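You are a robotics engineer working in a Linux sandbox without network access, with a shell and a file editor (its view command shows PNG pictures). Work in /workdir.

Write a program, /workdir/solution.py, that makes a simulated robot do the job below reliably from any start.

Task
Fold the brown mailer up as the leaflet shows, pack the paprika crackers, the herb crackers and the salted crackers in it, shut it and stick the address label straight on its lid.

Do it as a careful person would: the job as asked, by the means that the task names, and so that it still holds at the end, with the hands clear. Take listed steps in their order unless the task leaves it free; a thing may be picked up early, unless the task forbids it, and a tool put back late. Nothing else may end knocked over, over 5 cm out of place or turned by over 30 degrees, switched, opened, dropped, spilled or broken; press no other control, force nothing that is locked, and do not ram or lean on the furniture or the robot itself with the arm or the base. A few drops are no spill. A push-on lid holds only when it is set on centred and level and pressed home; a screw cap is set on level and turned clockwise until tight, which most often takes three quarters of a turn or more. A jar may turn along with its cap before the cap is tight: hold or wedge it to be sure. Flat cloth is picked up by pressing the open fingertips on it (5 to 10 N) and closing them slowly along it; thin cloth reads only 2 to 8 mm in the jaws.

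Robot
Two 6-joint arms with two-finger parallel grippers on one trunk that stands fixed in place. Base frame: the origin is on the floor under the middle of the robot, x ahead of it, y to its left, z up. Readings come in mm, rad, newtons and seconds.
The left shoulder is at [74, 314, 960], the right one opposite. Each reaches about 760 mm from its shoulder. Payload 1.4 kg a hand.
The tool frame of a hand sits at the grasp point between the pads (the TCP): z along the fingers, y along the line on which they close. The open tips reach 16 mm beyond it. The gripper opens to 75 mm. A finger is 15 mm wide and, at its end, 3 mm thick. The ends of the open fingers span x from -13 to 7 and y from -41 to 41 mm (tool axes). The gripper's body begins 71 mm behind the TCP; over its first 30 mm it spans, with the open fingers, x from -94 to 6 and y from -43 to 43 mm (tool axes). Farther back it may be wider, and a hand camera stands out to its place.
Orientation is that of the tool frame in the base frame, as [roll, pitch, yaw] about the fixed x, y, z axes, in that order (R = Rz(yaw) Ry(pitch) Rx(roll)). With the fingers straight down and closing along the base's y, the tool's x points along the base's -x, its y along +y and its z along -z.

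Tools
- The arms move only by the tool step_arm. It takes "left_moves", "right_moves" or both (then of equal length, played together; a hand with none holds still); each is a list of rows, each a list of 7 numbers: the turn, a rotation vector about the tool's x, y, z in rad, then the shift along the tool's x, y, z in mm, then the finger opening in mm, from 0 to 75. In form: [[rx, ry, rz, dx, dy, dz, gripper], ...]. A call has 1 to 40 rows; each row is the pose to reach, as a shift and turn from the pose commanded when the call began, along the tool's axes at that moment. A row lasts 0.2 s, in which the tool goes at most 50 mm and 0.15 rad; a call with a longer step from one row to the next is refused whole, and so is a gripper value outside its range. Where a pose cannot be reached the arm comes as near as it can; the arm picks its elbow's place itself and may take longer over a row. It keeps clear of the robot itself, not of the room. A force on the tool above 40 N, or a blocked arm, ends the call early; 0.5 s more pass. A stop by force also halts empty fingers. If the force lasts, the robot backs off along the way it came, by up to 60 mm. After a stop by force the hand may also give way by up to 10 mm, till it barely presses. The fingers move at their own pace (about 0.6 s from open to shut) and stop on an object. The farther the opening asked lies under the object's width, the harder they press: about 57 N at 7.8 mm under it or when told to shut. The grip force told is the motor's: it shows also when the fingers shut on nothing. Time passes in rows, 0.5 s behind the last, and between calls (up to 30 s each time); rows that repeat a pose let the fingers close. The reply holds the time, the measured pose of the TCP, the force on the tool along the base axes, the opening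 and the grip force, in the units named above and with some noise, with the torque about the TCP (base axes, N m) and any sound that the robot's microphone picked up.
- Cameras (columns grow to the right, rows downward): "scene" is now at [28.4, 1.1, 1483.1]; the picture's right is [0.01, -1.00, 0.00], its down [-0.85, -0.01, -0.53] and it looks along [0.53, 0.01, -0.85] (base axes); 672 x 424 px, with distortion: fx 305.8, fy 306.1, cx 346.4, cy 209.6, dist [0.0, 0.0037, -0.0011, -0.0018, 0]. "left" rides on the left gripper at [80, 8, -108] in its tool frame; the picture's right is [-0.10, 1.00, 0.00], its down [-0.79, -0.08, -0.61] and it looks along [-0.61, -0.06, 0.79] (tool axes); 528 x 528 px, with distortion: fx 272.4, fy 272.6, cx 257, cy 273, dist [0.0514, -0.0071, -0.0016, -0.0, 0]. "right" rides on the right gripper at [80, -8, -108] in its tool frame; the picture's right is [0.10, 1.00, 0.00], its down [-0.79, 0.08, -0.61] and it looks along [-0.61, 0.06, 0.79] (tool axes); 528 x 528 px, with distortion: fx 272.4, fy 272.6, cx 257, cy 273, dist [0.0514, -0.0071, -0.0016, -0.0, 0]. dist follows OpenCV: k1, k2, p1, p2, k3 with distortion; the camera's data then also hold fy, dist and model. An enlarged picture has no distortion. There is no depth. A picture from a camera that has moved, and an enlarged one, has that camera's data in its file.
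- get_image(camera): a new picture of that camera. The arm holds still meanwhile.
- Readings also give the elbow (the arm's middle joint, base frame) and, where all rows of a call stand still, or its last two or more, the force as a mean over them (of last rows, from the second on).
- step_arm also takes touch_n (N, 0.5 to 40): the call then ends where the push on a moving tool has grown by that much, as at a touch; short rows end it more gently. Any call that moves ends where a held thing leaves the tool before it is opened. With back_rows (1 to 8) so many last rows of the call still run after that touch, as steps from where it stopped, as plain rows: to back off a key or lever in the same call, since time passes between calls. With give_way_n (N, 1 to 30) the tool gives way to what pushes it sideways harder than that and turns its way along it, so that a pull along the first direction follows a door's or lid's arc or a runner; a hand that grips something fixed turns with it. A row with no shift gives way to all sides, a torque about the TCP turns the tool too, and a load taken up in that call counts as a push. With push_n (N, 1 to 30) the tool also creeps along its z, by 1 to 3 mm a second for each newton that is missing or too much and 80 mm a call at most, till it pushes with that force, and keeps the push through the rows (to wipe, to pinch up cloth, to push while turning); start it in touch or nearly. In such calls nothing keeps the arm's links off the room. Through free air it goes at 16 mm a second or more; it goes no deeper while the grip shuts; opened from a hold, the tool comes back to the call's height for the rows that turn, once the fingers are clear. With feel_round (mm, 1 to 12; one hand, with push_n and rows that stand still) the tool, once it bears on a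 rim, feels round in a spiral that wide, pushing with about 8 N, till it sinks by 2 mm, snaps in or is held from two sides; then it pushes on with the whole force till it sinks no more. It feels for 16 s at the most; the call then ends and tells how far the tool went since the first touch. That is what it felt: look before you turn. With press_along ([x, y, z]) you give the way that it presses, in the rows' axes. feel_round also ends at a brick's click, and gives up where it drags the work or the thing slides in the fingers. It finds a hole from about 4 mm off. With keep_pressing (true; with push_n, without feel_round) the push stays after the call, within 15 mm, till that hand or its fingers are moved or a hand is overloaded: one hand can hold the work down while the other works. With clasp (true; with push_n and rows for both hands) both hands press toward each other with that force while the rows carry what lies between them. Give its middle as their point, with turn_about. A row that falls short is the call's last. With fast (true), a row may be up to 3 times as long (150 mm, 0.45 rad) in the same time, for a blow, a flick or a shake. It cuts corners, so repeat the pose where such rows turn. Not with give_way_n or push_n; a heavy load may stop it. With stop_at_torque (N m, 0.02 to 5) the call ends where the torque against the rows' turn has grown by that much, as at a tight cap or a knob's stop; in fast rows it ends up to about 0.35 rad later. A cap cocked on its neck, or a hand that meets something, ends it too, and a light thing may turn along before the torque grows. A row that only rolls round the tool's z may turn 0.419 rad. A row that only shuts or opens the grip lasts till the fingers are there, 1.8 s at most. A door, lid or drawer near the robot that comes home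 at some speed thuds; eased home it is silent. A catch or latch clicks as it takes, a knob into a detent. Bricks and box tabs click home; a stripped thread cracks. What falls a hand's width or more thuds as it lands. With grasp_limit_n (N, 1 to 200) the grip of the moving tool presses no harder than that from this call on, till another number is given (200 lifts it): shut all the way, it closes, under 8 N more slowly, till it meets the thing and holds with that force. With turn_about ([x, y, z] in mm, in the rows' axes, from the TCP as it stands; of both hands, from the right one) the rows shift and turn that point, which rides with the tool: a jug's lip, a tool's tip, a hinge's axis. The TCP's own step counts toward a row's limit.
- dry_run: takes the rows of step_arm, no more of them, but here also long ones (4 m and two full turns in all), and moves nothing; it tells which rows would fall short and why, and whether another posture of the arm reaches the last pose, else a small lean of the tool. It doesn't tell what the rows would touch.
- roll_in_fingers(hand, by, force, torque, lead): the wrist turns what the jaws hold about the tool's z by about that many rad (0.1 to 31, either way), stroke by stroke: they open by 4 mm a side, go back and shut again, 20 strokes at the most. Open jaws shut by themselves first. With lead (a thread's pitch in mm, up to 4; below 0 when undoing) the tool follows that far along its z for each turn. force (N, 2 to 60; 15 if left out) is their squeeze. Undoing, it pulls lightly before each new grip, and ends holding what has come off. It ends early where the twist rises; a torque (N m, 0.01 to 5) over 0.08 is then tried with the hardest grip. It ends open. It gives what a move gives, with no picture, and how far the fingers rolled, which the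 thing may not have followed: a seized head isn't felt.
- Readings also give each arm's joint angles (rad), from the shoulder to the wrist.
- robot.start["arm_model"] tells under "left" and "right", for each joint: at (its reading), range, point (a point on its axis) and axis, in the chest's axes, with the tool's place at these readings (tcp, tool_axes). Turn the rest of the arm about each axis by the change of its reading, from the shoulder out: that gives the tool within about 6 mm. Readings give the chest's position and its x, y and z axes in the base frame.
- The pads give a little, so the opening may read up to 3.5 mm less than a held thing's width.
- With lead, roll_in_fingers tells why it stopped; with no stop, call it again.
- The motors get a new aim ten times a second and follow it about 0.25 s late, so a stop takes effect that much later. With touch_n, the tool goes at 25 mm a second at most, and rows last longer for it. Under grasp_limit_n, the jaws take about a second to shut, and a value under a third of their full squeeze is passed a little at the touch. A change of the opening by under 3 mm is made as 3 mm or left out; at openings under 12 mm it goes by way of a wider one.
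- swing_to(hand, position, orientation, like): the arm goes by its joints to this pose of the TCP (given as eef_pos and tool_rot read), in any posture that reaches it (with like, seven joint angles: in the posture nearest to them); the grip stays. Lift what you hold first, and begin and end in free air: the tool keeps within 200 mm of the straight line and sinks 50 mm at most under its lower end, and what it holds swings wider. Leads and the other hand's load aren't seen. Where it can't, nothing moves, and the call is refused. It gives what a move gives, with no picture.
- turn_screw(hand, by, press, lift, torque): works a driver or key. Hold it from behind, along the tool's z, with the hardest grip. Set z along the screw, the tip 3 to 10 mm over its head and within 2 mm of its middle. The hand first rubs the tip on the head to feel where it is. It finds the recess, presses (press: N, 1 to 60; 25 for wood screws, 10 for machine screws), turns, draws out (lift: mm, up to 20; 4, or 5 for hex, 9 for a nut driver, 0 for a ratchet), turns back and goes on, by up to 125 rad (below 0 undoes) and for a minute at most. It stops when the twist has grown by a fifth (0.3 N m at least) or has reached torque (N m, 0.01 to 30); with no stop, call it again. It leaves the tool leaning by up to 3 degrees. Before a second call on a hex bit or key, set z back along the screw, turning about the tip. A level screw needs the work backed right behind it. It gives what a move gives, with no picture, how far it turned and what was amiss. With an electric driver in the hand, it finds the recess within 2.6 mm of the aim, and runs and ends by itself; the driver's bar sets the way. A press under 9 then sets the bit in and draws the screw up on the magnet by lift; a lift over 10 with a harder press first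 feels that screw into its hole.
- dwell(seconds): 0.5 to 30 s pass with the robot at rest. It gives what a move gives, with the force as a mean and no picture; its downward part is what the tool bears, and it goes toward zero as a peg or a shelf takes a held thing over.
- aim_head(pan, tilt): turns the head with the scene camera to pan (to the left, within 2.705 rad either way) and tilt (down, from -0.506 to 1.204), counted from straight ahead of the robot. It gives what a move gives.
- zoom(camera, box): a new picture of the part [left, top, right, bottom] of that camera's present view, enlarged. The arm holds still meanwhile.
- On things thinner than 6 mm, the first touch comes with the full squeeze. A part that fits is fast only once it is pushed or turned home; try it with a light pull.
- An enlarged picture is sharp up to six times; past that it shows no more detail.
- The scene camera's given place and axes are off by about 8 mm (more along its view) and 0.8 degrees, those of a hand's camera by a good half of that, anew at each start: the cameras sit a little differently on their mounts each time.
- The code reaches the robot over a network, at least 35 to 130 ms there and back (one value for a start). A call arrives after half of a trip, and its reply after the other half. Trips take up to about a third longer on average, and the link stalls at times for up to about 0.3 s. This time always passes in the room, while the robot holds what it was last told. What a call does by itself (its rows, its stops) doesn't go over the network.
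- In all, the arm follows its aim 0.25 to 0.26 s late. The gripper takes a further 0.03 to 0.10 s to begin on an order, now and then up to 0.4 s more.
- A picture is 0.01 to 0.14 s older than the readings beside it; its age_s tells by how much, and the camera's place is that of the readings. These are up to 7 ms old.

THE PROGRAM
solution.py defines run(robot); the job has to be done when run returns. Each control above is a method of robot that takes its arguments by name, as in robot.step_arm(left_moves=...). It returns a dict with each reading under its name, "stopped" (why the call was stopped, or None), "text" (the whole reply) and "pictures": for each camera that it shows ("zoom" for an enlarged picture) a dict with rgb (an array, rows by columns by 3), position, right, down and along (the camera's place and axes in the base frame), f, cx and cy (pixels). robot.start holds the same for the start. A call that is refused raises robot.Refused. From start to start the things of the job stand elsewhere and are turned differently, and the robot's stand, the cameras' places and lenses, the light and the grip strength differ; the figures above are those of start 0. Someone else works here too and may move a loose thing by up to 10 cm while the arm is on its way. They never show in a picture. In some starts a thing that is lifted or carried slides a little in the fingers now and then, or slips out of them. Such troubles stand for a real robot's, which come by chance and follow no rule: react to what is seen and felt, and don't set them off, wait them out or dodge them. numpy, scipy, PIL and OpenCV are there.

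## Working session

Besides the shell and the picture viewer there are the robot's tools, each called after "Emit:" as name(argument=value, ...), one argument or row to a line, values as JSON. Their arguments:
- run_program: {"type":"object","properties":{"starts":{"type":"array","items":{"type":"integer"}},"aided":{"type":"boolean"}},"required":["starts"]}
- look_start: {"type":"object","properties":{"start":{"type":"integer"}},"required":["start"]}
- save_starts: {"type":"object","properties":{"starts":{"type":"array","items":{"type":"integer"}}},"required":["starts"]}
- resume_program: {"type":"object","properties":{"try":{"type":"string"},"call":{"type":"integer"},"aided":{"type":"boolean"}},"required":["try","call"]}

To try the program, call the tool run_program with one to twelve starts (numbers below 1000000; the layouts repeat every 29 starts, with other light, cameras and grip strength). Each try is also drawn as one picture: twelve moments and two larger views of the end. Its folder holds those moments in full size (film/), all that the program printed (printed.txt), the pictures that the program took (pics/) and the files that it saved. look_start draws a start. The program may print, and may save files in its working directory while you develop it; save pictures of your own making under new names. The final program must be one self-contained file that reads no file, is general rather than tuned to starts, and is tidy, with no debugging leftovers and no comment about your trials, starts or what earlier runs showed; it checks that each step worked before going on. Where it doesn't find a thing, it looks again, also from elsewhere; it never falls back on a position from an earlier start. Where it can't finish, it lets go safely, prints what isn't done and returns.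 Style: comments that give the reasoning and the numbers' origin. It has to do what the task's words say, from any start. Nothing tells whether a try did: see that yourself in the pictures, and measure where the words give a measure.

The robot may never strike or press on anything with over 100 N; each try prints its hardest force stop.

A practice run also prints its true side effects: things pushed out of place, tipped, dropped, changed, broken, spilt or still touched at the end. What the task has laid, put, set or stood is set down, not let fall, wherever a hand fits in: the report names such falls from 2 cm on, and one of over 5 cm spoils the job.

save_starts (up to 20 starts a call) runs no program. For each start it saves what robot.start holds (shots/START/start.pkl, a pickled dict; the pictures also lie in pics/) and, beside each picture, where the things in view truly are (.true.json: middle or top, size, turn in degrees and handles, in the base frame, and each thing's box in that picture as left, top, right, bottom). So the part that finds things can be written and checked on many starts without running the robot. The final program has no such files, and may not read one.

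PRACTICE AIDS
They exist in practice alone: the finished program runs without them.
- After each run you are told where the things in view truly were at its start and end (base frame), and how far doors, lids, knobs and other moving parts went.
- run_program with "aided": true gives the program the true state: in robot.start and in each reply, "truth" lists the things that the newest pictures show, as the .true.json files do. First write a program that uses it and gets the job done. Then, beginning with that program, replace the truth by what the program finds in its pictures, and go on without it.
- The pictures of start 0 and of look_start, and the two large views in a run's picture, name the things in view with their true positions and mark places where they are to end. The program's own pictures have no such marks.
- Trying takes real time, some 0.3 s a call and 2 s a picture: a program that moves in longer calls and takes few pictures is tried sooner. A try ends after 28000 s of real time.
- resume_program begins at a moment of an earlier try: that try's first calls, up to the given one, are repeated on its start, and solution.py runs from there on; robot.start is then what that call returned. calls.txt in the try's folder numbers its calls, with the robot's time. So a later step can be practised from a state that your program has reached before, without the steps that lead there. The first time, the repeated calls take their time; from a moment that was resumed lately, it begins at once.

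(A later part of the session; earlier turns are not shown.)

```bash
cd /workdir; cat m/f_plan.py m/g_walls.py
```

```text
# ------------------------------------------------------------------ planning

class Rehearsal:
    """Stands in for the job while some work is run through: it moves nothing and notes the poses."""

    def __init__(self, job):
        self.angles, self.holds, self.rolled = dict(job.angles), dict(job.holds), set(job.rolled)
        self.aims = {hand: job.aim(hand) for hand in SIDE if job.holds[hand]}
        self.moments, self.lids = [dict(self.aims)], [lid_block(self.angles)]
        self.edge_line = -OVERHANG_AT * X, Y

    def aim(self, hand):
        return loaded(self.aims[hand])

    def move(self, hand, way=None):
        self.aims.pop(hand, None)
        if way:
            self.go({hand: [way]})

    def go(self, ways, *pace, **options):
        for k in range(max(len(way) for way in ways.values())):
            for hand, way in ways.items():
                self.aims[hand] = filled(way[min(k, len(way) - 1)], self.aims.get(hand, at(opening=40)))
            noted = self.moments[-1]
            if any(hand not in noted or norm(way.P - noted[hand].P) + 60 * norm(way.R - noted[hand].R).max()
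                   + 1.5 * norm(way.load - noted[hand].load) > 12 for hand, way in self.aims.items()):
                self.moments.append(dict(self.aims))
                self.lids.append(lid_block(self.angles))

    def release(self):
        self.aims, self.holds = {}, dict.fromkeys(SIDE)

    park = release

    def sense(self, *anything):
        """There is nothing to see, feel or hear in a rehearsal, and all goes well."""
        return True

    look = expect_grip = expect_at = hears_click = sense


def lid_block(angles):
    """The lid with its flaps as an obstacle, in the mailer's frame."""
    R, t = folded(angles)['lid']
    return Block(R @ [195, 0, 0] + t, R, np.array([80, 130, 2]))


def shortfall(value, wanted):
    return np.maximum(0, wanted - value) ** 2


def best_place(job, work, places=None):
    """The place for the mailer at which work(job) has the most reach and room, and what is still lacking there."""
    rehearsal = Rehearsal(job)
    work(rehearsal)
    if places is not None:
        return cheapest(job, rehearsal, places)

    def on_table(where):
        return where[where[:, 0] - WALL_X * cos(where[:, 2]) - SIDE_Y * np.abs(sin(where[:, 2])) > job.edge_x]
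    places = grid(np.arange(300, 481, 20), job.place[1] + np.arange(-120, 121, 20), np.arange(-50, 51, 10))
    rough = cheapest(job, rehearsal, on_table(places))[0]
    return cheapest(job, rehearsal, on_table(np.vstack([rough + grid((-10, 0, 10), (-10, 0, 10), (-5, 0, 5)), job.place])))


def cheapest(job, rehearsal, places):
    def in_room(points, where):
        return np.c_[where[:, :2], np.full(len(where), job.table_z)][:, None] + points @ transposed(rot(Z, where[:, 2]))

    # The card has to stay 15 mm from other things, also on its way.
    cost = 0.05 * norm(places[:, :2] - job.place[:2]) + 0.2 * np.abs(places[:, 2] - job.place[2])
    for share, angles in ((0.35, job.angles), (0.7, job.angles), (1, job.angles), (1, rehearsal.angles)):
        card = in_room(card_points(angles, ['base'])[::4], job.place + share * (places - job.place))
        gap = np.min([block_gap(card, block).min(1) for block in job.things.values()], 0)
        cost += 2 * shortfall(gap, 15 * share) + 1000 * (gap < 0)
    # Joints should stay 0.3 rad from their limits.
    moments, joints = rehearsal.moments, {}
    used = {hand: np.array([hand in moment for moment in moments]) for hand in SIDE}
    ways = {hand: [moment[hand] for moment in moments if hand in moment] for hand in SIDE if used[hand].any()}
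    kept = np.argsort(cost)[:600]
    places, cost = places[kept], cost[kept]
    for hand, way in ways.items():
        joints[hand], room = job.arms[hand].solve(in_room(np.array([w.P for w in way]), places),
                                                  rot(Z, places[:, 2])[:, None] @ np.array([w.R for w in way]))
        cost += 3000 * shortfall(room.min(1), 0.3) + 3000 * shortfall(room.min(1), 0.1)
    # The arms' clearance is dear to compute, so the places are taken in the order of their cost so far.
    best = None, np.inf
    for batch in np.array_split(np.argsort(cost), len(cost) // 25 + 1):
        if cost[batch[0]] >= best[1]:
            break
        balls = {hand: job.arms[hand].balls(joints[hand][batch], [w.opening for w in way]) for hand, way in ways.items()}
        total = cost[batch] + sum(0.5 * shortfall(job.room_gap(b, table=False).min(1), 22) for b in balls.values())
        for hand, way in ways.items():
            # Under load the command lies well beyond the true pose, and the robot checks the command against its trunk.
            arm, q, loads = job.arms[hand], joints[hand][batch], np.array([w.load for w in way]).reshape(-1, 2, 3)
            hard = norm(loads[:, 0]) > 5
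            if hard.any():
                wrench = (loads[hard] @ transposed(rot(Z, places[batch, 2]))[:, None]).reshape(len(batch), -1, 6)
                sent = arm.balls(q[:, hard] + arm.deflection(q[:, hard], wrench), 30)
                total += 0.5 * shortfall((block_gap(sent, TRUNK) - RADII).min((1, 2)) - job.margin, 22)
            # The wrist may brush the standing lid, but not push it over.
            lids = [lid for lid, moment in zip(rehearsal.lids, moments) if hand in moment]
            wrist = (balls[hand][..., -9:, :] - in_room(np.zeros((1, 3)), places[batch])[:, None]) \
                @ rot(Z, places[batch, 2])[:, None]
            gaps = block_gap(wrist, Block(np.array([lid.centre for lid in lids])[:, None],
                                          np.array([lid.axes for lid in lids]), lids[0].half)) - RADII[-9:]
            total += 0.04 * shortfall(gaps.min((1, 2)), 0)
        both = used['left'] & used['right']
        if both.any():
            total += 0.3 * shortfall(arms_gap(*(balls[hand][:, both[used[hand]]] for hand in SIDE)).min(1), 15)
        best = min(best, (places[batch[total.argmin()]], total.min()), key=lambda pair: pair[1])
    return best


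def route(job, hand, stations):
    """Waypoints through (fingertip point, card points) stations that keep the hand clear and turn it little."""
    leans = leaning(*(grid(range(40, 181, 20), (25, 40, 52), range(-180, 180, 20)) * [SIDE[hand], 1, 1]).T)
    turn = np.degrees(np.arccos(np.clip((leans.reshape(-1, 9) @ leans.reshape(-1, 9).T - 1) / 2, -1, 1)))
    total, came_from = np.zeros(len(leans)), []
    for P, card in stations:
        q, room = job.arms[hand].solve(job.origin + job.axes @ P, job.axes @ leans)
        gap = np.full(len(leans), -50.0)
        gap[room > 0.12] = job.clearance(hand, q[room > 0.12], 0, card[norm(card - P) < 150])
        onward = total[:, None] + turn ** 2 / 100 + turn / 10
        came_from.append(onward.argmin(0))
        total = onward.min(0) + shortfall(gap, 12)
    chosen = [total.argmin()]
    for before in came_from[:0:-1]:
        chosen.insert(0, before[chosen[0]])
    return [at(P, leans[k], 0) for (P, _), k in zip(stations, chosen)]


# ------------------------------------------------------------------ grips

OVERHANG_AT = 45.0  # the table's edge lies this far in front of the base's middle when the blank is see-sawed
FRONT_HELD = 85.0  # short of upright, so that the front ears swing clear of the base


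def wall_axes(end, angle):
    """Crease point, direction up the wall and inward normal of the front (-1) or the back (1) wall."""
    return (np.array([end * WALL_X, 0, CARD / 2]), np.array([end * cos(angle), 0, sin(angle)]),
            np.array([-end * sin(angle), 0, cos(angle)]))


def wall_grip(hand, end, angle, y=45, lean=30, height=30):
    """Over a wall's top edge, the hand leaning to its own side."""
    s = SIDE[hand]
    crease, up, inward = wall_axes(end, angle)
    return at(crease + s * y * Y + height * up, frame(-cos(lean) * up - s * sin(lean) * Y, s * inward), 0)


def lid_grip(hand, panel, angles, up, y, slant, off=0):
    """On the lid or one of its flaps, `up` from the lid's crease; the fingers slant from that direction to the side."""
    s = SIDE[hand]
    R, t = folded({'back': 90, **angles})[panel]
    return at(R @ [LID_X + up, s * y, off] + t, frame(R @ [-cos(slant), -s * sin(slant), 0], -s * R[:, 2]), 0)


def take(job, hand, way, panel, opening=36, back=50, limits=()):
    """Come along the fingers' line with open jaws and grip a panel."""
    job.move(hand, drawn_back(way, back, opening))
    job.go({hand: [opened(way, opening)] + [way] * 3}, 15)
    job.expect_grip(hand, *limits)
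    job.holds[hand] = panel


def let_go(job, hand, opening=30, back=50):
    way = job.aim(hand)
    job.go({hand: [way] + [opened(way, opening)] * 2 + [drawn_back(way, back, opening)]}, 20)
    job.holds[hand] = None


def bear(job, hand, newtons=10):
    """The mailer weighs 0.6 N; it only stays put while a hand bears down on it."""
    job.go({hand: pressing(None, newtons)})


def bring(job, work):
    """Carry the mailer, by the hand that holds it, to where some work goes best."""
    place = best_place(job, work)[0]
    if np.abs(place - job.place).max() > 1:
        job.carry(next(hand for hand in SIDE if job.holds[hand]), place)


def bring_and(job, work):
    bring(job, work)
    work(job)


def take_front(job, hand):
    job.look('front')
    front = job.angles['front']
    tilt = np.clip(front, 82, 95)  # a hand in line with a wall that leans out would come too near the trunk
    take(job, hand, shifted(wall_grip(hand, -1, tilt), 45 * (cos(tilt) - cos(front)) * X), 'front', 44)
    job.go({hand: [wall_grip(hand, -1, FRONT_HELD)]}, 10)
    job.angles['front'] = FRONT_HELD


def hold_front(job, hand):
    """Have this hand hold the front wall, taking over from the other one if need be."""
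    def take_over(job):
        let_go(job, other(hand))
        job.move(other(hand))
        take_front(job, hand)
    if 'front' not in job.holds.values():
        job.release()
        lack = {h: best_place(job, lambda job: take_front(job, h), job.place[None])[1] for h in SIDE}
        take_front(job, hand if lack[hand] < lack[other(hand)] + 100 else other(hand))
    if not job.holds[hand]:
        bring_and(job, take_over)


# ------------------------------------------------------------------ front and back walls

def wing_grip(hand, back, droop, slant=75):
    """On a lid wing with the back wall at an angle; `droop` keeps the hand's body above the card's plane."""
    return lid_grip(hand, hand + ' wing', {'back': back, hand + ' wing': droop}, 56, 100, slant)


def push_out(job, hand):
    """No finger gets under flat card, so both hands push the blank by its side flaps till it overhangs the table."""
    def behind(x, z, force=(0, 0, 0)):
        return {h: [at([x, s * 188, z], rot(Y, -12) @ DOWN, 0, force)] for h, s in SIDE.items()}
    x = max(job.edge_x + OVERHANG_AT, 292)  # any nearer, and the trunk is in the way
    if job.place[0] < x + 8:
        return
    places = grid(x, job.place[1] + np.array([-0.2, 0, 0.2]) * (job.place[0] - x), np.arange(-12, 13, 4))
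    place = best_place(job, lambda job: grip_blank(job, hand), places)[0]
    for h, ways in behind(70, 50).items():
        job.move(h, ways[0])
    job.expect_unmoved()
    job.go(behind(70, 12))
    job.go(behind(70, 1, -2 * Z), 3)
    job.go(behind(60, 1, (-1.5, 0, -2)), 4)
    job.place = place
    job.go(behind(60, 1, (-1.5, 0, -2)), 12)
    job.go(behind(68, 15))
    job.go(behind(75, 60))


def grip_blank(job, hand):
    """One hand see-saws the overhang, which lifts the lid's end; the other grips a wing there."""
    helper, s = other(hand), SIDE[hand]
    point, axis = job.edge_line
    finger = at([-98, -s * 30, CARD], rot(Y, 22) @ rot(X, s * 15) @ rot(Z, s * 90) @ DOWN, 0)

    def seesaw(by):
        return at(turned(finger, rot(axis, -by), point).P, force=-1.2 * Z)
    grip = turned(wing_grip(hand, 0, 28), rot(axis, -22), point)
    job.move(hand, drawn_back(grip, 60, 60))
    job.move(helper, shifted(finger, 40 * Z))
    job.go({helper: [shifted(finger, 8 * Z)]}, 15)
    job.go({helper: [finger, seesaw(11), seesaw(21)]}, 5)
    job.go({hand: [opened(grip, 60)] + [grip] * 3}, 20)
    job.expect_grip(hand)
    job.holds[hand] = hand + ' wing'
    job.go({helper: [at(seesaw(15).P + 15 * Z), shifted(finger, 60 * Z)]}, 20)


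def dangling(way, pitch):
    """With the blank's front edge on the table and its far end lifted."""
    return turned(way, rot(Y, -pitch), -114 * X)


def lid_fork(hand, back, droop, force=1.4, opening=24, up=66, y=70):
    """Open jaws round the lid's edge: they push it without fighting the crease's own path."""
    crease, along, inward = wall_axes(1, back)
    P = crease + (LID_X - WALL_X + up) * along + SIDE[hand] * y * Y + (opening - CARD) / 2 * inward
    slant = 75 - 0.3 * max(0, back - 90)  # past upright, the wrist needs the fingers to point more downward
    return at(P, wing_grip(hand, back, droop, slant).R, opening, force * inward)


def crease_back(job, hand):
    """The helper presses the base down while the wing is raised, and the back wall's crease gives way."""
    helper, s = other(hand), SIDE[hand]
    finger = at([0, -s * 25, 3], rot(Y, -18) @ rot(X, s * 25) @ rot(Z, s * 90) @ DOWN, 0)
    job.go({hand: [dangling(wing_grip(hand, 0, 28), 15)]})
    job.move(helper, shifted(finger, 80 * Z))
    job.go({helper: [shifted(finger, 38 * Z)]}, 15)
    job.go({helper: [at(dangling(finger, pitch).P, force=-f * Z)
                     for pitch, f in ((12, 1), (8, 3), (4, 4), (0, 5), (0, 9), (0, 13))],
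            hand: [loaded(dangling(wing_grip(hand, back, 28), pitch), f * wall_axes(1, back)[2], -0.08 * f * Y)
                   for pitch, back, f in ((15, 0, 0), (10, 10, 1), (5, 21, 1), (0, 33, 1))]}, 10)
    job.angles.update({'back': 24, 'lid': 8, hand + ' wing': 28})
    job.look()
    job.holds[hand] = None
    job.go({hand: [lid_fork(hand, 36, 22, y=88), lid_fork(hand, 38, 18)]}, 12)
    job.go({hand: [lid_fork(hand, 60, 14), lid_fork(hand, 90, 8), lid_fork(hand, 65, 15, 0.5), lid_fork(hand, 42, 22, 0)]})
    job.angles.update({'back': 44, 'lid': 2, hand + ' wing': 8})
    job.go({helper: [job.aim(helper), shifted(finger, 20 * Z)]})


def overfold_back(job, hand):
    """The lid sweeps over the base, so the helper holds the side flap down instead."""
    helper, s = other(hand), SIDE[hand]
    flap = at([-12, -s * 197, 3], rot(X, s * 24) @ rot(Z, s * 78) @ DOWN, 64)
    job.move(helper, shifted(flap, 25 * Z))
    job.go({helper: [shifted(flap, 8 * Z)]})
    job.go({helper: pressing(flap.P, 15)}, 4)
    job.go({hand: [lid_fork(hand, *way, up=76) for way in ((65, 15, 0.7), (90, 5), (115, -3), (141, -8))]})
    job.go({hand: [lid_fork(hand, 115, -3, 0.7), lid_fork(hand, 90, 8, 0.3), lid_fork(hand, 61, 20, 0, 36, y=105)]})
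    job.go({helper: [flap, shifted(flap, 50 * Z)], hand: [drawn_back(job.aim(hand), 55)]}, 20)
    job.angles.update({'back': 61, 'lid': 0})


def place_for_back(job, hand):
    return best_place(job, lambda job: (crease_back(job, hand), overfold_back(job, hand)))


def choose_lead(job):
    """The hand that raises the back wall: the far one has more room at the lid, unless something cramps its helper."""
    return min(SIDE, key=lambda hand: place_for_back(job, hand)[1] + 3 * SIDE[hand] * job.place[1])


def raise_back(job, hand):
    job.release()
    job.park()
    job.look_afresh()
    if job.angles['back'] < 15:
        push_out(job, hand)
        job.look()
        if job.place[0] > max(job.edge_x + OVERHANG_AT, 292) + 15:
            raise Trouble('the blank does not overhang the table')
        grip_blank(job, hand)
        lifted = shifted(dangling(wing_grip(hand, 0, 28), 13), 28 * Z)  # or the table's edge catches in the blank's slits
        job.go({hand: [lifted]})
        job.carry(hand, place_for_back(job, hand)[0], lifted)
        job.expect_at(hand, 18)
        crease_back(job, hand)
    else:
        fork = lid_fork(hand, job.angles['back'], 22, 0, 44)
        fork = shifted(fork, -20 * wall_axes(1, job.angles['back'])[2])
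        job.move(hand, drawn_back(fork, 90))
        job.go({hand: [fork]}, 20)
    overfold_back(job, hand)
    job.look('back')


def front_grip(hand, front, pitch=0):
    return turned(wall_grip(hand, -1, front, 60, 38), rot(Y, pitch), WALL_X * X)


def lift_front(job, hand):
    """Pushing the creased back wall down by its wing tips the base up, and the other hand can grip the front wall."""
    helper, back = other(hand), job.angles['back']
    job.go({hand: [loaded(wing_grip(hand, *way), -Z) for way in ((45, 25), (back - 39, 28))]})
    job.pitch, job.angles['back'] = 33, back - 6
    # The hand stands at 20 degrees to the flat wall, as its wrist cannot turn further.
    take(job, helper, shifted(front_grip(helper, 20, 36), -12 * wall_axes(-1, 56)[2]), 'front', 56, 60)
    let_go(job, hand, 24, 70)
    job.move(hand)
    job.go({helper: [loaded(front_grip(helper, *way), moment=0.2 * Y) for way in ((30, 30), (45, 20), (62, 10), (80, 0))]},
           20)
    job.pitch = 0
    job.angles.update(front=80, back=back)


def overfold_front(job, hand):
    """Card takes its set over some seconds; folded this far, the wall stays at over 70 degrees."""
    ways = [loaded(front_grip(hand, front), -2.5 * Z, 0.2 * Y) for front in np.linspace(90, FURTHEST, 5)]
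    job.go({hand: ways + ways[-1:] * DWELL})
    job.go({hand: [front_grip(hand, 105), wall_grip(hand, -1, FRONT_HELD, 60, 38)]})
    job.angles['front'] = FRONT_HELD


FURTHEST, DWELL, SWAP = 128, 14, False


def raise_front(job, hand):
    if job.angles['front'] < 25:
        job.release()
        take(job, hand, wing_grip(hand, job.angles['back'], 20), hand + ' wing', back=60)
        bring_and(job, lambda job: lift_front(job, hand))
    else:
        hold_front(job, other(hand))
    bring_and(job, lambda job: overfold_front(job, other(hand)))
    job.look('back')
```

```bash
cd /workdir; cat m/h_sides.py m/k_job.py
```

```text
# ------------------------------------------------------------------ ears and side walls

EAR_IN = 58.0  # an ear that rests this far in is swept the rest of the way by its side wall
FLAP_UP = 17.0  # under a side flap that rests this high, a finger gets without help


def push_ear(job, hand, ear):
    """A fingertip sweeps the ear to 155 degrees, from where it springs back to about 78."""
    s, x = SIDE[hand], 74.5 if 'back' in ear else -74.5
    flat = ['base', ear] + [f'{h} {part}' for h in SIDE for part in ('outer', 'top', 'inner')
                            if job.angles[h + ' outer'] < 10]

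    def station(angle, behind=5, aside=(0, 0, 0)):
        angles = {**job.angles, ear: angle}
        R, t = folded(angles)[ear]
        P = np.maximum(R @ [x, s * 133, -behind] + t, [-np.inf, -np.inf, 15]) + aside
        return P, np.vstack([card_points(angles, flat), (COVER[ear] + 10 * Z) @ R.T + t])
    ways = route(job, hand, [station(0, 26, (0, s * 40, 40)), station(0, 24)]
                 + [station(angle) for angle in (0, 25, 50, 75, 100, 120, 140, 155, 130, 100)]
                 + [station(85, 18), station(85, 18, (0, s * 30, 30))])
    job.move(hand, ways[0])
    job.go({hand: ways[1:10]}, 12)
    job.go({hand: ways[10:]}, 20)
    job.angles[ear] = 76


def fold_ears(job, hand):
    def typical_poses(job):
        for x, y, z, toward, tilt, spin in ((80, 173, 60, 80, 40, 10), (75, 133, 20, 80, 45, 10), (35, 70, 25, 135, 55, 25),
                                            (-70, 133, 20, 120, 55, -80), (-30, 65, 20, 85, 55, -90)):
            job.move(hand, at([x, s * y, z], leaning(s * toward, tilt, s * spin), 0))
    s, ears = SIDE[hand], (hand + ' back ear', hand + ' front ear')
    hold_front(job, other(hand))
    bring(job, typical_poses)
    bear(job, other(hand))
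    for ear in ears:
        job.look(*ears)
        if job.angles[ear] < EAR_IN:
            push_ear(job, hand, ear)
    job.move(hand)
    job.look(*ears)


def flap_point(s, angle, behind=3):
    """Just outside a side flap that stands at this angle, 102 mm from its crease."""
    return np.array([0, s * (SIDE_Y + 102 * cos(angle) + behind * sin(angle)),
                     CARD / 2 + 102 * sin(angle) - behind * cos(angle)])


def lift_flap(job, hand):
    """The holder rolls the mailer so that a fingertip gets under the side flap, which then creases it."""
    s, holder = SIDE[hand], other(hand)
    job.look()
    level, R = job.aim(holder), rot(X, -s * 48) @ rot(Y, -15) @ DOWN
    job.move(hand, at([0, s * 250, 80], R, 0))
    job.go({holder: [turned(level, rot(X, s * 11), -s * 110 * Y)]})
    job.go({hand: [at([0, s * y, z]) for y, z in ((242, 45), (232, 9), (198, 9))]}, 15)
    job.go({hand: [at(flap_point(s, angle, 5)) for angle in (15, 25, 35)],
            holder: [level, at(force=-3 * Z), at(force=-6 * Z)]}, 20)
    job.go({hand: [at(flap_point(s, angle, 5)) for angle in (45, 60, 75, 90, 98)]}, 15)
    job.go({hand: [at(flap_point(s, angle, 5)) for angle in (85, 70, 55, 42)] + [at([0, s * 220, 85])]}, 25)
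    job.angles[hand + ' outer'] = 42


def easier_side(job, sides, work, holder):
    """The side on which work(job, side) has more room; a handover of the front wall counts a little against it."""
    def cost(side):
        def rehearsed(job):
            job.release()
            take_front(job, holder(side))
            work(job, side)
        return best_place(job, rehearsed)[1] + 40 * (job.holds[holder(side)] != 'front')
    return sides[0] if len(sides) == 1 else min(sides, key=cost)


def raise_flap(job):
    hand = easier_side(job, [hand for hand in SIDE if job.angles[hand + ' outer'] < FLAP_UP], lift_flap, other)
    hold_front(job, other(hand))
    bring_and(job, lambda job: lift_flap(job, hand))
    job.move(hand)
    job.look(hand + ' outer')


def straddle(s, P, tilt, opening, force=(0, 0, 0), lean=30):
    """Jaws across a side wall, the inner fingertip at P."""
    R = rot(X, -s * tilt) @ rot(Y, -lean) @ DOWN
    return at(P + R[:, 1] * s * opening / 2 - 5 * X, R, opening, force)


def inner_point(s, angle, x=0, up=45):
    """On the inner wall, as it rolls over the top of the upright outer one."""
    return np.array([x, s * (96 - up * sin(angle) + 3 * cos(angle)), 60 + up * cos(angle) + 3 * sin(angle)])


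def inward_and_down(s, angle):
    return -2.5 * np.array([0, s * cos(angle), sin(angle)])


def stand_flap_up(job, hand):
    """Push the flap upright; the jaws open on the way, for the outer finger will back the wall."""
    s = SIDE[hand]

    def push(angle, tilt, opening):
        return straddle(s, flap_point(s, angle), tilt, opening, lean=15 + min(angle, 90) / 6)
    job.move(hand, shifted(push(18, 42, 0), [0, s * 28, 45]))
    job.go({hand: [shifted(push(18, 42, 0), [0, s * 24, 14]), push(18, 42, 0)]}, 20)
    job.go({hand: [push(*stage) for stage in ((34, 42, 0), (50, 40, 0), (62, 35, 14), (70, 35, 28), (78, 35, 42),
                                              (86, 35, 56), (92, 35, 56))]}, 15)


def fold_top(job, hand):
    s = SIDE[hand]
    job.go({hand: [straddle(s, inner_point(s, angle), 35 - angle / 4, 56, inward_and_down(s, angle))
                   for angle in (15, 30, 45, 60, 75, 90, 100)]}, 10)


def fold_top_and_front(job, hand):
    """While the inner finger folds the top, the outer one goes round to the front wall and keeps it upright:
    the ear of a leaning wall stands up into the fold and jams it."""
    s = SIDE[hand]

    def tips(angle, x, up, outer, aside, push=0):
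        inner = inner_point(s, angle, x, up)
        span = np.multiply(outer, [1, s, 1]) - inner
        across, toward = unit(span), np.array([0.55, -s * aside, -0.8])
        opening = min(75, norm(span))
        return at(inner + across * opening / 2, frame(toward - across * (across @ toward), s * across), opening,
                  inward_and_down(s, angle) * min(1, angle / 30) + push * X)
    job.go({hand: [tips(*stage) for stage in ((6, -25, 38, (-62, 132, 68), 0.5), (14, -30, 34, (-86, 104, 62), 0.4),
                                              (26, -26, 32, (-86, 80, 52), 0.25))]}, 12)
    job.go({hand: [tips(*stage, 0.25, 0.7) for stage in ((34, -16, 32, (-70, 78, 47)), (40, -8, 32, (-56, 78, 47)))]}, 6)
    job.go({hand: [tips(angle, -8, up, (-56, 76, 45), 0.2, 0.7)
                   for angle, up in ((52, 33), (65, 35), (78, 37), (90, 39), (100, 40), (100, 40))]}, 8)
    job.go({hand: [tips(100, x, 43, outer, 0.15) for x, outer in (
        (-12, (-72, 84, 42)), (-18, (-70, 108, 42)), (-15, (-36, 121, 42)), (-5, (-5, 110, 45)))]}, 12)


def curl_flap_up(job, hand):
    """A side that has sprung open again stays curled: the outer finger pushes it up, the inner one rides on top."""
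    s = SIDE[hand]
    ways = [straddle(s, np.array([0, s * y, z]), tilt, 62, -newtons * Z) for y, z, tilt, newtons in (
        (122, 88, 46, 0), (100, 82, 44, 0), (80, 78, 36, 1), (62, 72, 26, 2), (51, 60, 13, 2.5))]
    job.move(hand, drawn_back(ways[0], 45))
    job.go({hand: ways}, 10)


def fold_inner_down(job, hand):
    """The inner finger takes the inner wall down while the outer one holds the outer wall against it."""
    s = SIDE[hand]
    job.go({hand: [straddle(s, np.array([0, s * y, z]), tilt, (outside - y) / cos(tilt), -2 * Z) for y, z, tilt, outside in (
        (54, 46, 8, 106), (59, 36, 5, 104), (65, 26, 2, 102), (69, 22, 0, 102), (73, 20, 0, 102), (77, 19, 0, 102))]}, 5)


def seat(job, hand):
    """Squeeze the double wall flat, then drag the inner wall down by friction till its tabs click into the base."""
    s = SIDE[hand]

    def pinch(z, opening, newtons=0):
        return at([-5, s * 94, z], None, opening, -newtons * Z)
    for newtons in (16, 19, 19):  # from 20 N on the arm counts as blocked
        job.go({hand: [pinch(15, 0)] * 5 + [pinch(17, 7)] * 4})
        job.expect_grip(hand, 5, 14)
        job.go({hand: [pinch(13, 7, 12)] * 3 + [pinch(10, 7, newtons)] * 4}, 3)
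        if job.hears_click():
            break
        job.go({hand: [pinch(14, 7)] * 2 + [pinch(20, 15)] * 2})
    else:
        raise Trouble(f'the tabs of the {hand} side do not click')
    job.go({hand: [pinch(14, 7)] * 2 + [pinch(14, 14)] * 2 + [pinch(14, 36)] * 2 + [pinch(85, 36)]})
    job.angles.update({hand + ' ' + part: 90 for part in ('outer', 'top', 'inner', 'front ear', 'back ear')},
                      front=88, back=88)
    job.rolled.add(hand)
    # The wall's top still slopes; pressing on it sends the tabs right home.
    top = np.array([-10, s * 93, 59])
    job.go({hand: [at(top + 21 * Z, rot(Y, -15) @ rot(Z, s * 45) @ DOWN, 0), at(top + 9 * Z)]})
    job.go({hand: pressing(top, 16) + [at(force=-16 * Z)]}, 3)
    job.go({hand: [at(top + 3 * Z)] * 2 + [at(top + 40 * Z)]}, 15)


def close_low(job, hand):
    s = SIDE[hand]
    job.go({hand: [straddle(s, np.array([0, s * y, z]), tilt, (outside - y) / cos(tilt), -2 * Z) for y, z, tilt, outside in (
        (54, 46, 8, 106), (54, 34, 5, 104), (55, 22, 2, 102), (60, 15, 0, 102), (70, 14, 0, 102), (80, 14, 0, 102))]}, 5)
    job.go({hand: [at([-5, s * 94, 14], None, 0)] * 7})
    job.go({hand: [at([-5, s * 94, 16], None, 7)] * 4 + [at(force=-f * Z) for f in (3, 6, 9, 9)]})
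    helper = other(hand)
    let_go(job, helper, 30, 70)
    job.angles.update({hand + ' ' + part: 90 for part in ('outer', 'top', 'inner', 'front ear', 'back ear')})
    take_front(job, helper)
    job.go({helper: [loaded(wall_grip(helper, -1, 91), np.array([2.5, 0, -6]) * k, 0.45 * k * Y) for k in (0.3, 0.6, 1, 1, 1)]})
    job.go({helper: [loaded(wall_grip(helper, -1, 90), np.array([1, 0, -6]), 0.15 * Y)]})


def roll_over(job, hand):
    first = not job.rolled
    if job.angles[hand + ' top'] + job.angles[hand + ' inner'] > 50:
        curl_flap_up(job, hand)
    else:
        stand_flap_up(job, hand)
        (fold_top_and_front if first and not SWAP else fold_top)(job, hand)
    job.hears_click()
    job.angles.update({hand + ' outer': 50, hand + ' top': 38, hand + ' inner': 63})  # as it springs open if let go
    (close_low if first and SWAP else fold_inner_down)(job, hand)
    seat(job, hand)


def pull_lid_upright(job, hand):
    """Take the lid from its side; by it the hand holds the back wall up and the base down."""
    def grip(back, opening=0, force=(0, 0, 0)):
        R = wall_grip(hand, -1, 180 - np.clip(back, 78, 86), lean=50).R  # leaning back keeps the lid off the other hand
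        return at(wall_grip(hand, 1, back, 72, height=120).P, R, opening, force)
    job.move(hand, drawn_back(grip(job.angles['back'], 70), 90))
    job.go({hand: [grip(job.angles['back'], 70), grip(72, 36)] + [grip(78)] * 3}, 15)
    job.expect_grip(hand)
    job.holds[hand] = 'lid'
    job.go({hand: [grip(back, 0, (-0.8, 0, -newtons)) for back, newtons in ((84, 2), (89, 4), (93, 6), (93, 9))]}, 8)
    job.angles['back'] = 89


def take_side(job, hand):
    take(job, hand, at([-8, SIDE[hand] * 95, 28], rot(Y, -25) @ DOWN, 0), 'side', 40, 60, (6.5, 13))


def roll_first(job, hand):
    bear(job, hand)
    job.look('back')
    pull_lid_upright(job, other(hand))
    let_go(job, hand)
    job.angles['front'] = 74
    roll_over(job, hand)


def roll_second(job, hand):
    bear(job, other(hand))
    job.look()
    roll_over(job, hand)


def roll_side(job):
    """The ears only stay in the fold while both walls stand upright. Once one side is rolled, it keeps them so;
    before that, the other hand has to hold the back wall."""
    if not job.rolled:
        hand = easier_side(job, list(SIDE), roll_first, lambda side: side)
        hold_front(job, hand)
        return bring_and(job, lambda job: roll_first(job, hand))
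    helper, = job.rolled
    hand = other(helper)
    if job.holds[helper] != 'side':
        job.look()
        take_side(job, helper)
    if job.holds[hand]:
        let_go(job, hand, 40, 80)
        job.move(hand)
    bring_and(job, lambda job: roll_second(job, hand))


# ------------------------------------------------------------------ the job

BOXES = ('paprika', 'herb', 'salted')
HEAD_TILT = 1.03  # rad; shows the table from its edge to the leaflet


class Job(Hands):
    """The hands, and what the cameras have told about the room and the mailer."""

    def __init__(self, robot):
        super().__init__(robot)
        self.scene = None  # the scene camera's whole picture, as last taken
        self.scene_shift, self.scene_turn, self.eyes = np.zeros(3), np.eye(3), None  # calibrated
        self.lead = 'left'  # the hand that begins
        self.rolled, self.packed, self.labelled = set(), {}, False
        self.progress = 0  # how many steps are done

    def corrected(self, picture):
        view = View(picture)
        view.P, view.R = view.P + self.scene_shift, self.scene_turn @ view.R
        return view

    def overview(self):
        self.scene = self.corrected(self.robot.get_image(camera='scene')['pictures']['scene'])
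        return self.scene

    def zoom_on(self, points, margin=0):
        """An enlarged scene picture that shows these points of the room."""
        pixels = self.scene.project(np.vstack([points + shift for shift in grid((-margin, margin), (-margin, margin), 0)]))
        size = self.scene.size
        half = size * np.clip((np.ptp(pixels, axis=0) / size).max(), 1 / 6, 1) / 2  # beyond six times there is no more detail
        middle = np.clip((pixels.min(0) + pixels.max(0)) / 2, half, size - half)
        return self.corrected(self.robot.zoom(camera='scene', box=np.r_[middle - half, middle + half].tolist())['pictures']['zoom'])

    def find_blank(self):
        for pan in (0, 0.35, -0.35):
            self.robot.aim_head(pan=pan, tilt=HEAD_TILT)
            place = find_blank(self.overview(), self.table_z)
            if place is not None:
                return place
        raise Trouble('the flat mailer is not to be seen')

    def survey(self):
        """Find everything, and calibrate the arms and cameras on the blank."""
        for hand in sorted(SIDE, key=lambda hand: -SIDE[hand] * self.reply[hand + '_eef_pos'][1]):
            self.swing(hand, park_joints(SIDE[hand]))
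        self.scene_shift, self.scene_turn = np.zeros(3), np.eye(3)
        self.place = self.find_blank()
        self.find_things()
        before = self.zoom_on(self.card() @ self.axes.T + self.origin, 35)
        mounts = {hand: camera_mount(self.robot.start, hand) for hand in SIDE}
        shots, drags = {hand: [] for hand in SIDE}, {hand: [] for hand in SIDE}
        for hand in SIDE:
            for q in viewpoints(self, hand, View(self.robot.start['pictures'][hand]), mounts[hand], 11):
                rows = self.transit_rows(hand, self.waypoint(hand, q, 75))
                self.play({hand: rows + rows[-1:]})
                shots[hand].append(View(self.robot.get_image(camera=hand)['pictures'][hand]))
                drags[hand].append(rows[-1].drag)
            self.move(hand)
        if norm(find_blank(self.overview(), self.table_z) - self.place) > 8:
            raise Trouble('the blank was moved during the calibration')
        fit = Calibration(self.place, mounts, before, shots, {hand: np.array(drags[hand]) for hand in SIDE})
        if not fit.solve():
            raise Trouble('the calibration does not fit')
        self.scene_shift, self.scene_turn, self.place, self.table_z = fit.room(fit.x)
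        self.eyes = {hand: fit.arm(hand, fit.x)[4:] for hand in SIDE}
        for hand, arm in self.arms.items():
            arm.offset, arm.sag, arm.shift, arm.tilt = fit.arm(hand, fit.x)[:4]
            arm.rest_at(arm.row.command, arm.row.opening)
        self.overview()
        self.find_things()
        self.lead = choose_lead(self)

    def find_things(self):
        """The table's edge, and the obstacles on it. The leaflet stands at least 50 mm behind the blank."""
        self.edge_x = find_table_edge(self.scene, self.table_z)
        if self.edge_x is None:
            raise Trouble("the table's edge is not to be seen")
        behind = (self.card() @ self.axes.T + self.origin)[:, 0].max() + 45
        self.things['leaflet'] = Block(np.array([behind + 100, self.place[1], self.table_z + 150]), np.eye(3),
                                       np.array([100, 240, 150]))
        self.locate_tray()
        self.locate_feeder(find_feeder(self.scene, self.table_z, self.edge_x))

    def locate_tray(self):
        place = find_tray(self.scene, self.table_z, self.edge_x)
        if place is not None:
            self.things['tray'] = Block(np.array([*place[:2], self.table_z + TRAY[2] / 2]), rot(Z, place[2]), TRAY / 2)

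    def locate_feeder(self, label):
        if label is not None:
            axes, length = rot(Z, label[2]), LABEL[0] / 2 + FEEDER_BEHIND + FEEDER[0] / 2
            centre = np.array([*label[:2], self.table_z + FEEDER[2] / 2]) + axes[:, 0] * (length - LABEL[0]) / 2
            self.things['feeder'] = Block(centre, axes, np.array([length, *FEEDER[1:]]) / 2)

    def look(self, *doubtful):
        """Update the mailer's place and folds; the doubtful folds are searched over their whole range."""
        raise NotImplementedError

    def look_afresh(self):
        """With both hands parked: the mailer may be anywhere."""
        self.look(*self.angles)

    def expect_unmoved(self):
        place = self.place
        self.look()
        if np.abs(self.place - place).max() > 6:
            raise Trouble('the mailer has been moved')

    def expect_grip(self, hand, low=1.3, high=4.5):
        if not low < self.width(hand) < high:
            raise Trouble(f'the {hand} hand has not got what it should hold')

    def expect_at(self, hand, within):
        if norm(self.waypoint(hand, self.true_joints(hand), 0).P - self.aim(hand).P) > within:
            raise Trouble(f'the {hand} hand has not got where it should be')

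    def hears_click(self):
        """Whether something has clicked since this was last asked."""
        heard, self.heard = self.heard, ''
        return 'click' in heard

    def find_box(self, name):
        """x, y, height of the underside and turn of a cracker box: on the tray, else anywhere on the table."""
        tray = self.things.get('tray')
        areas = [(tray.centre[:2], (170, 170))] if tray else []
        areas += [((self.edge_x + x, y), (150, 170)) for x in (120, 360) for y in (300, 60, 540, -180)]
        for middle, half in areas:
            view = self.zoom_on(np.r_[middle, self.table_z][None], max(half))
            place = find_crackers(view, name, self.table_z + TRAY[2], self.edge_x, middle=middle, half=half)
            if place is not None:
                on_tray = tray and block_gap(np.r_[place[:2], tray.centre[2]], tray) < 0
                return np.array([*place[:2], self.table_z + (TRAY[2] - CRACKERS[2] if on_tray else 0), place[2]])
        raise Trouble(f'the {name} crackers are not to be seen')

    def hand_view(self, hand):
        view = View(self.robot.get_image(camera=hand)['pictures'][hand])
        P, R = self.arms[hand].pose(self.true_joints(hand))
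        view.P, view.R = P + R @ self.eyes[hand][0], R @ self.eyes[hand][1]
        return view

    def find_box_below(self, name, box):
        """The box again, from the hand that hovers over it."""
        place = find_crackers(self.hand_view(PACKER), name, box[2] + CRACKERS[2], self.edge_x, middle=box, half=(80, 80))
        return None if place is None else np.array([*place[:2], box[2], place[2]])

    def check_packed(self):
        self.look()

    def find_label(self):
        rough = find_feeder(self.overview(), self.table_z, self.edge_x)
        if rough is not None:
            height = self.table_z + FEEDER[2]
            view = self.zoom_on(np.r_[rough[:2], height][None], 70)
            place, share = fit_rectangle(view, view.logs().mean(-1), rough, LABEL, height)
            if share > 0.6:
                self.locate_feeder(place)
                return place
        raise Trouble('the label is not to be seen')

    def release(self):
        for hand in SIDE:
            if self.holds[hand]:
                let_go(self, hand, 40, 70)
                self.move(hand)

    def recover(self):
        """Let go of the card, back both hands off along their fingers, park them and look at what there is."""
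        for hand, arm in self.arms.items():
            if arm.burden or np.abs(arm.row.q - park_joints(arm.side)).max() < 0.1:
                continue
            try:
                let_go(self, hand, min(75, max(arm.row.opening, self.width(hand) + 24)), 60)
            except Trouble:
                self.holds[hand] = None
        self.pitch = 0
        self.park()
        self.look_afresh()

    def steps(self):
        """The leaflet's steps: name, work, and how to tell that it is done. Within a step, the sides
        are taken in the order that needs the fewest handovers."""
        a, one, two = self.angles, self.lead, other(self.lead)
        steps = [('survey the table', type(self).survey, self.eyes is not None),
                 ('raise the back wall', partial(raise_back, hand=one), a['back'] > 52),
                 ('raise the front wall', partial(raise_front, hand=one), a['front'] > 65)]
        steps += [(f'fold the {hand} ears in', partial(fold_ears, hand=hand),
                   min(a[hand + ' front ear'], a[hand + ' back ear']) > EAR_IN) for hand in (one, two)]
        raised = sum(a[hand + ' outer'] >= FLAP_UP for hand in SIDE)
        steps += [(f'raise side wall {k + 1}', raise_flap, raised > k) for k in range(2)]
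        steps += [(f'roll side wall {k + 1} over', roll_side, len(self.rolled) > k) for k in range(2)]
        steps += [(f'pack cracker box {k + 1}', pack_one, len(self.packed) > k) for k in range(len(BOXES))]
        return steps + [("fold the lid's flaps", prepare_lid, min(a['left wing'], a['right wing']) > 82 and a['tuck'] > 42),
                        ('shut the lid', shut, a['lid'] > 80), ('stick the label on', put_label_on, self.labelled)]


def work_through(job, tries=4):
    left = tries
    while left and job.progress < len(job.steps()):
        name, work, _ = job.steps()[job.progress]
        try:
            work(job)
        except Trouble as trouble:
            print(f'{name}: {trouble}')
            try:
                job.recover()
            except Trouble as trouble:
                print(f'backing off: {trouble}')
        if job.steps()[job.progress][2]:
            job.progress, left = job.progress + 1, tries
        else:
            left -= 1
    job.release()
    job.park()


def run(robot):
    job = Job(robot)
    work_through(job)
    undone = [name for name, _, _ in job.steps()[job.progress:]]
    print('Not done: ' + ', '.join(undone) if undone else 'The mailer is packed, shut and labelled.')
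```

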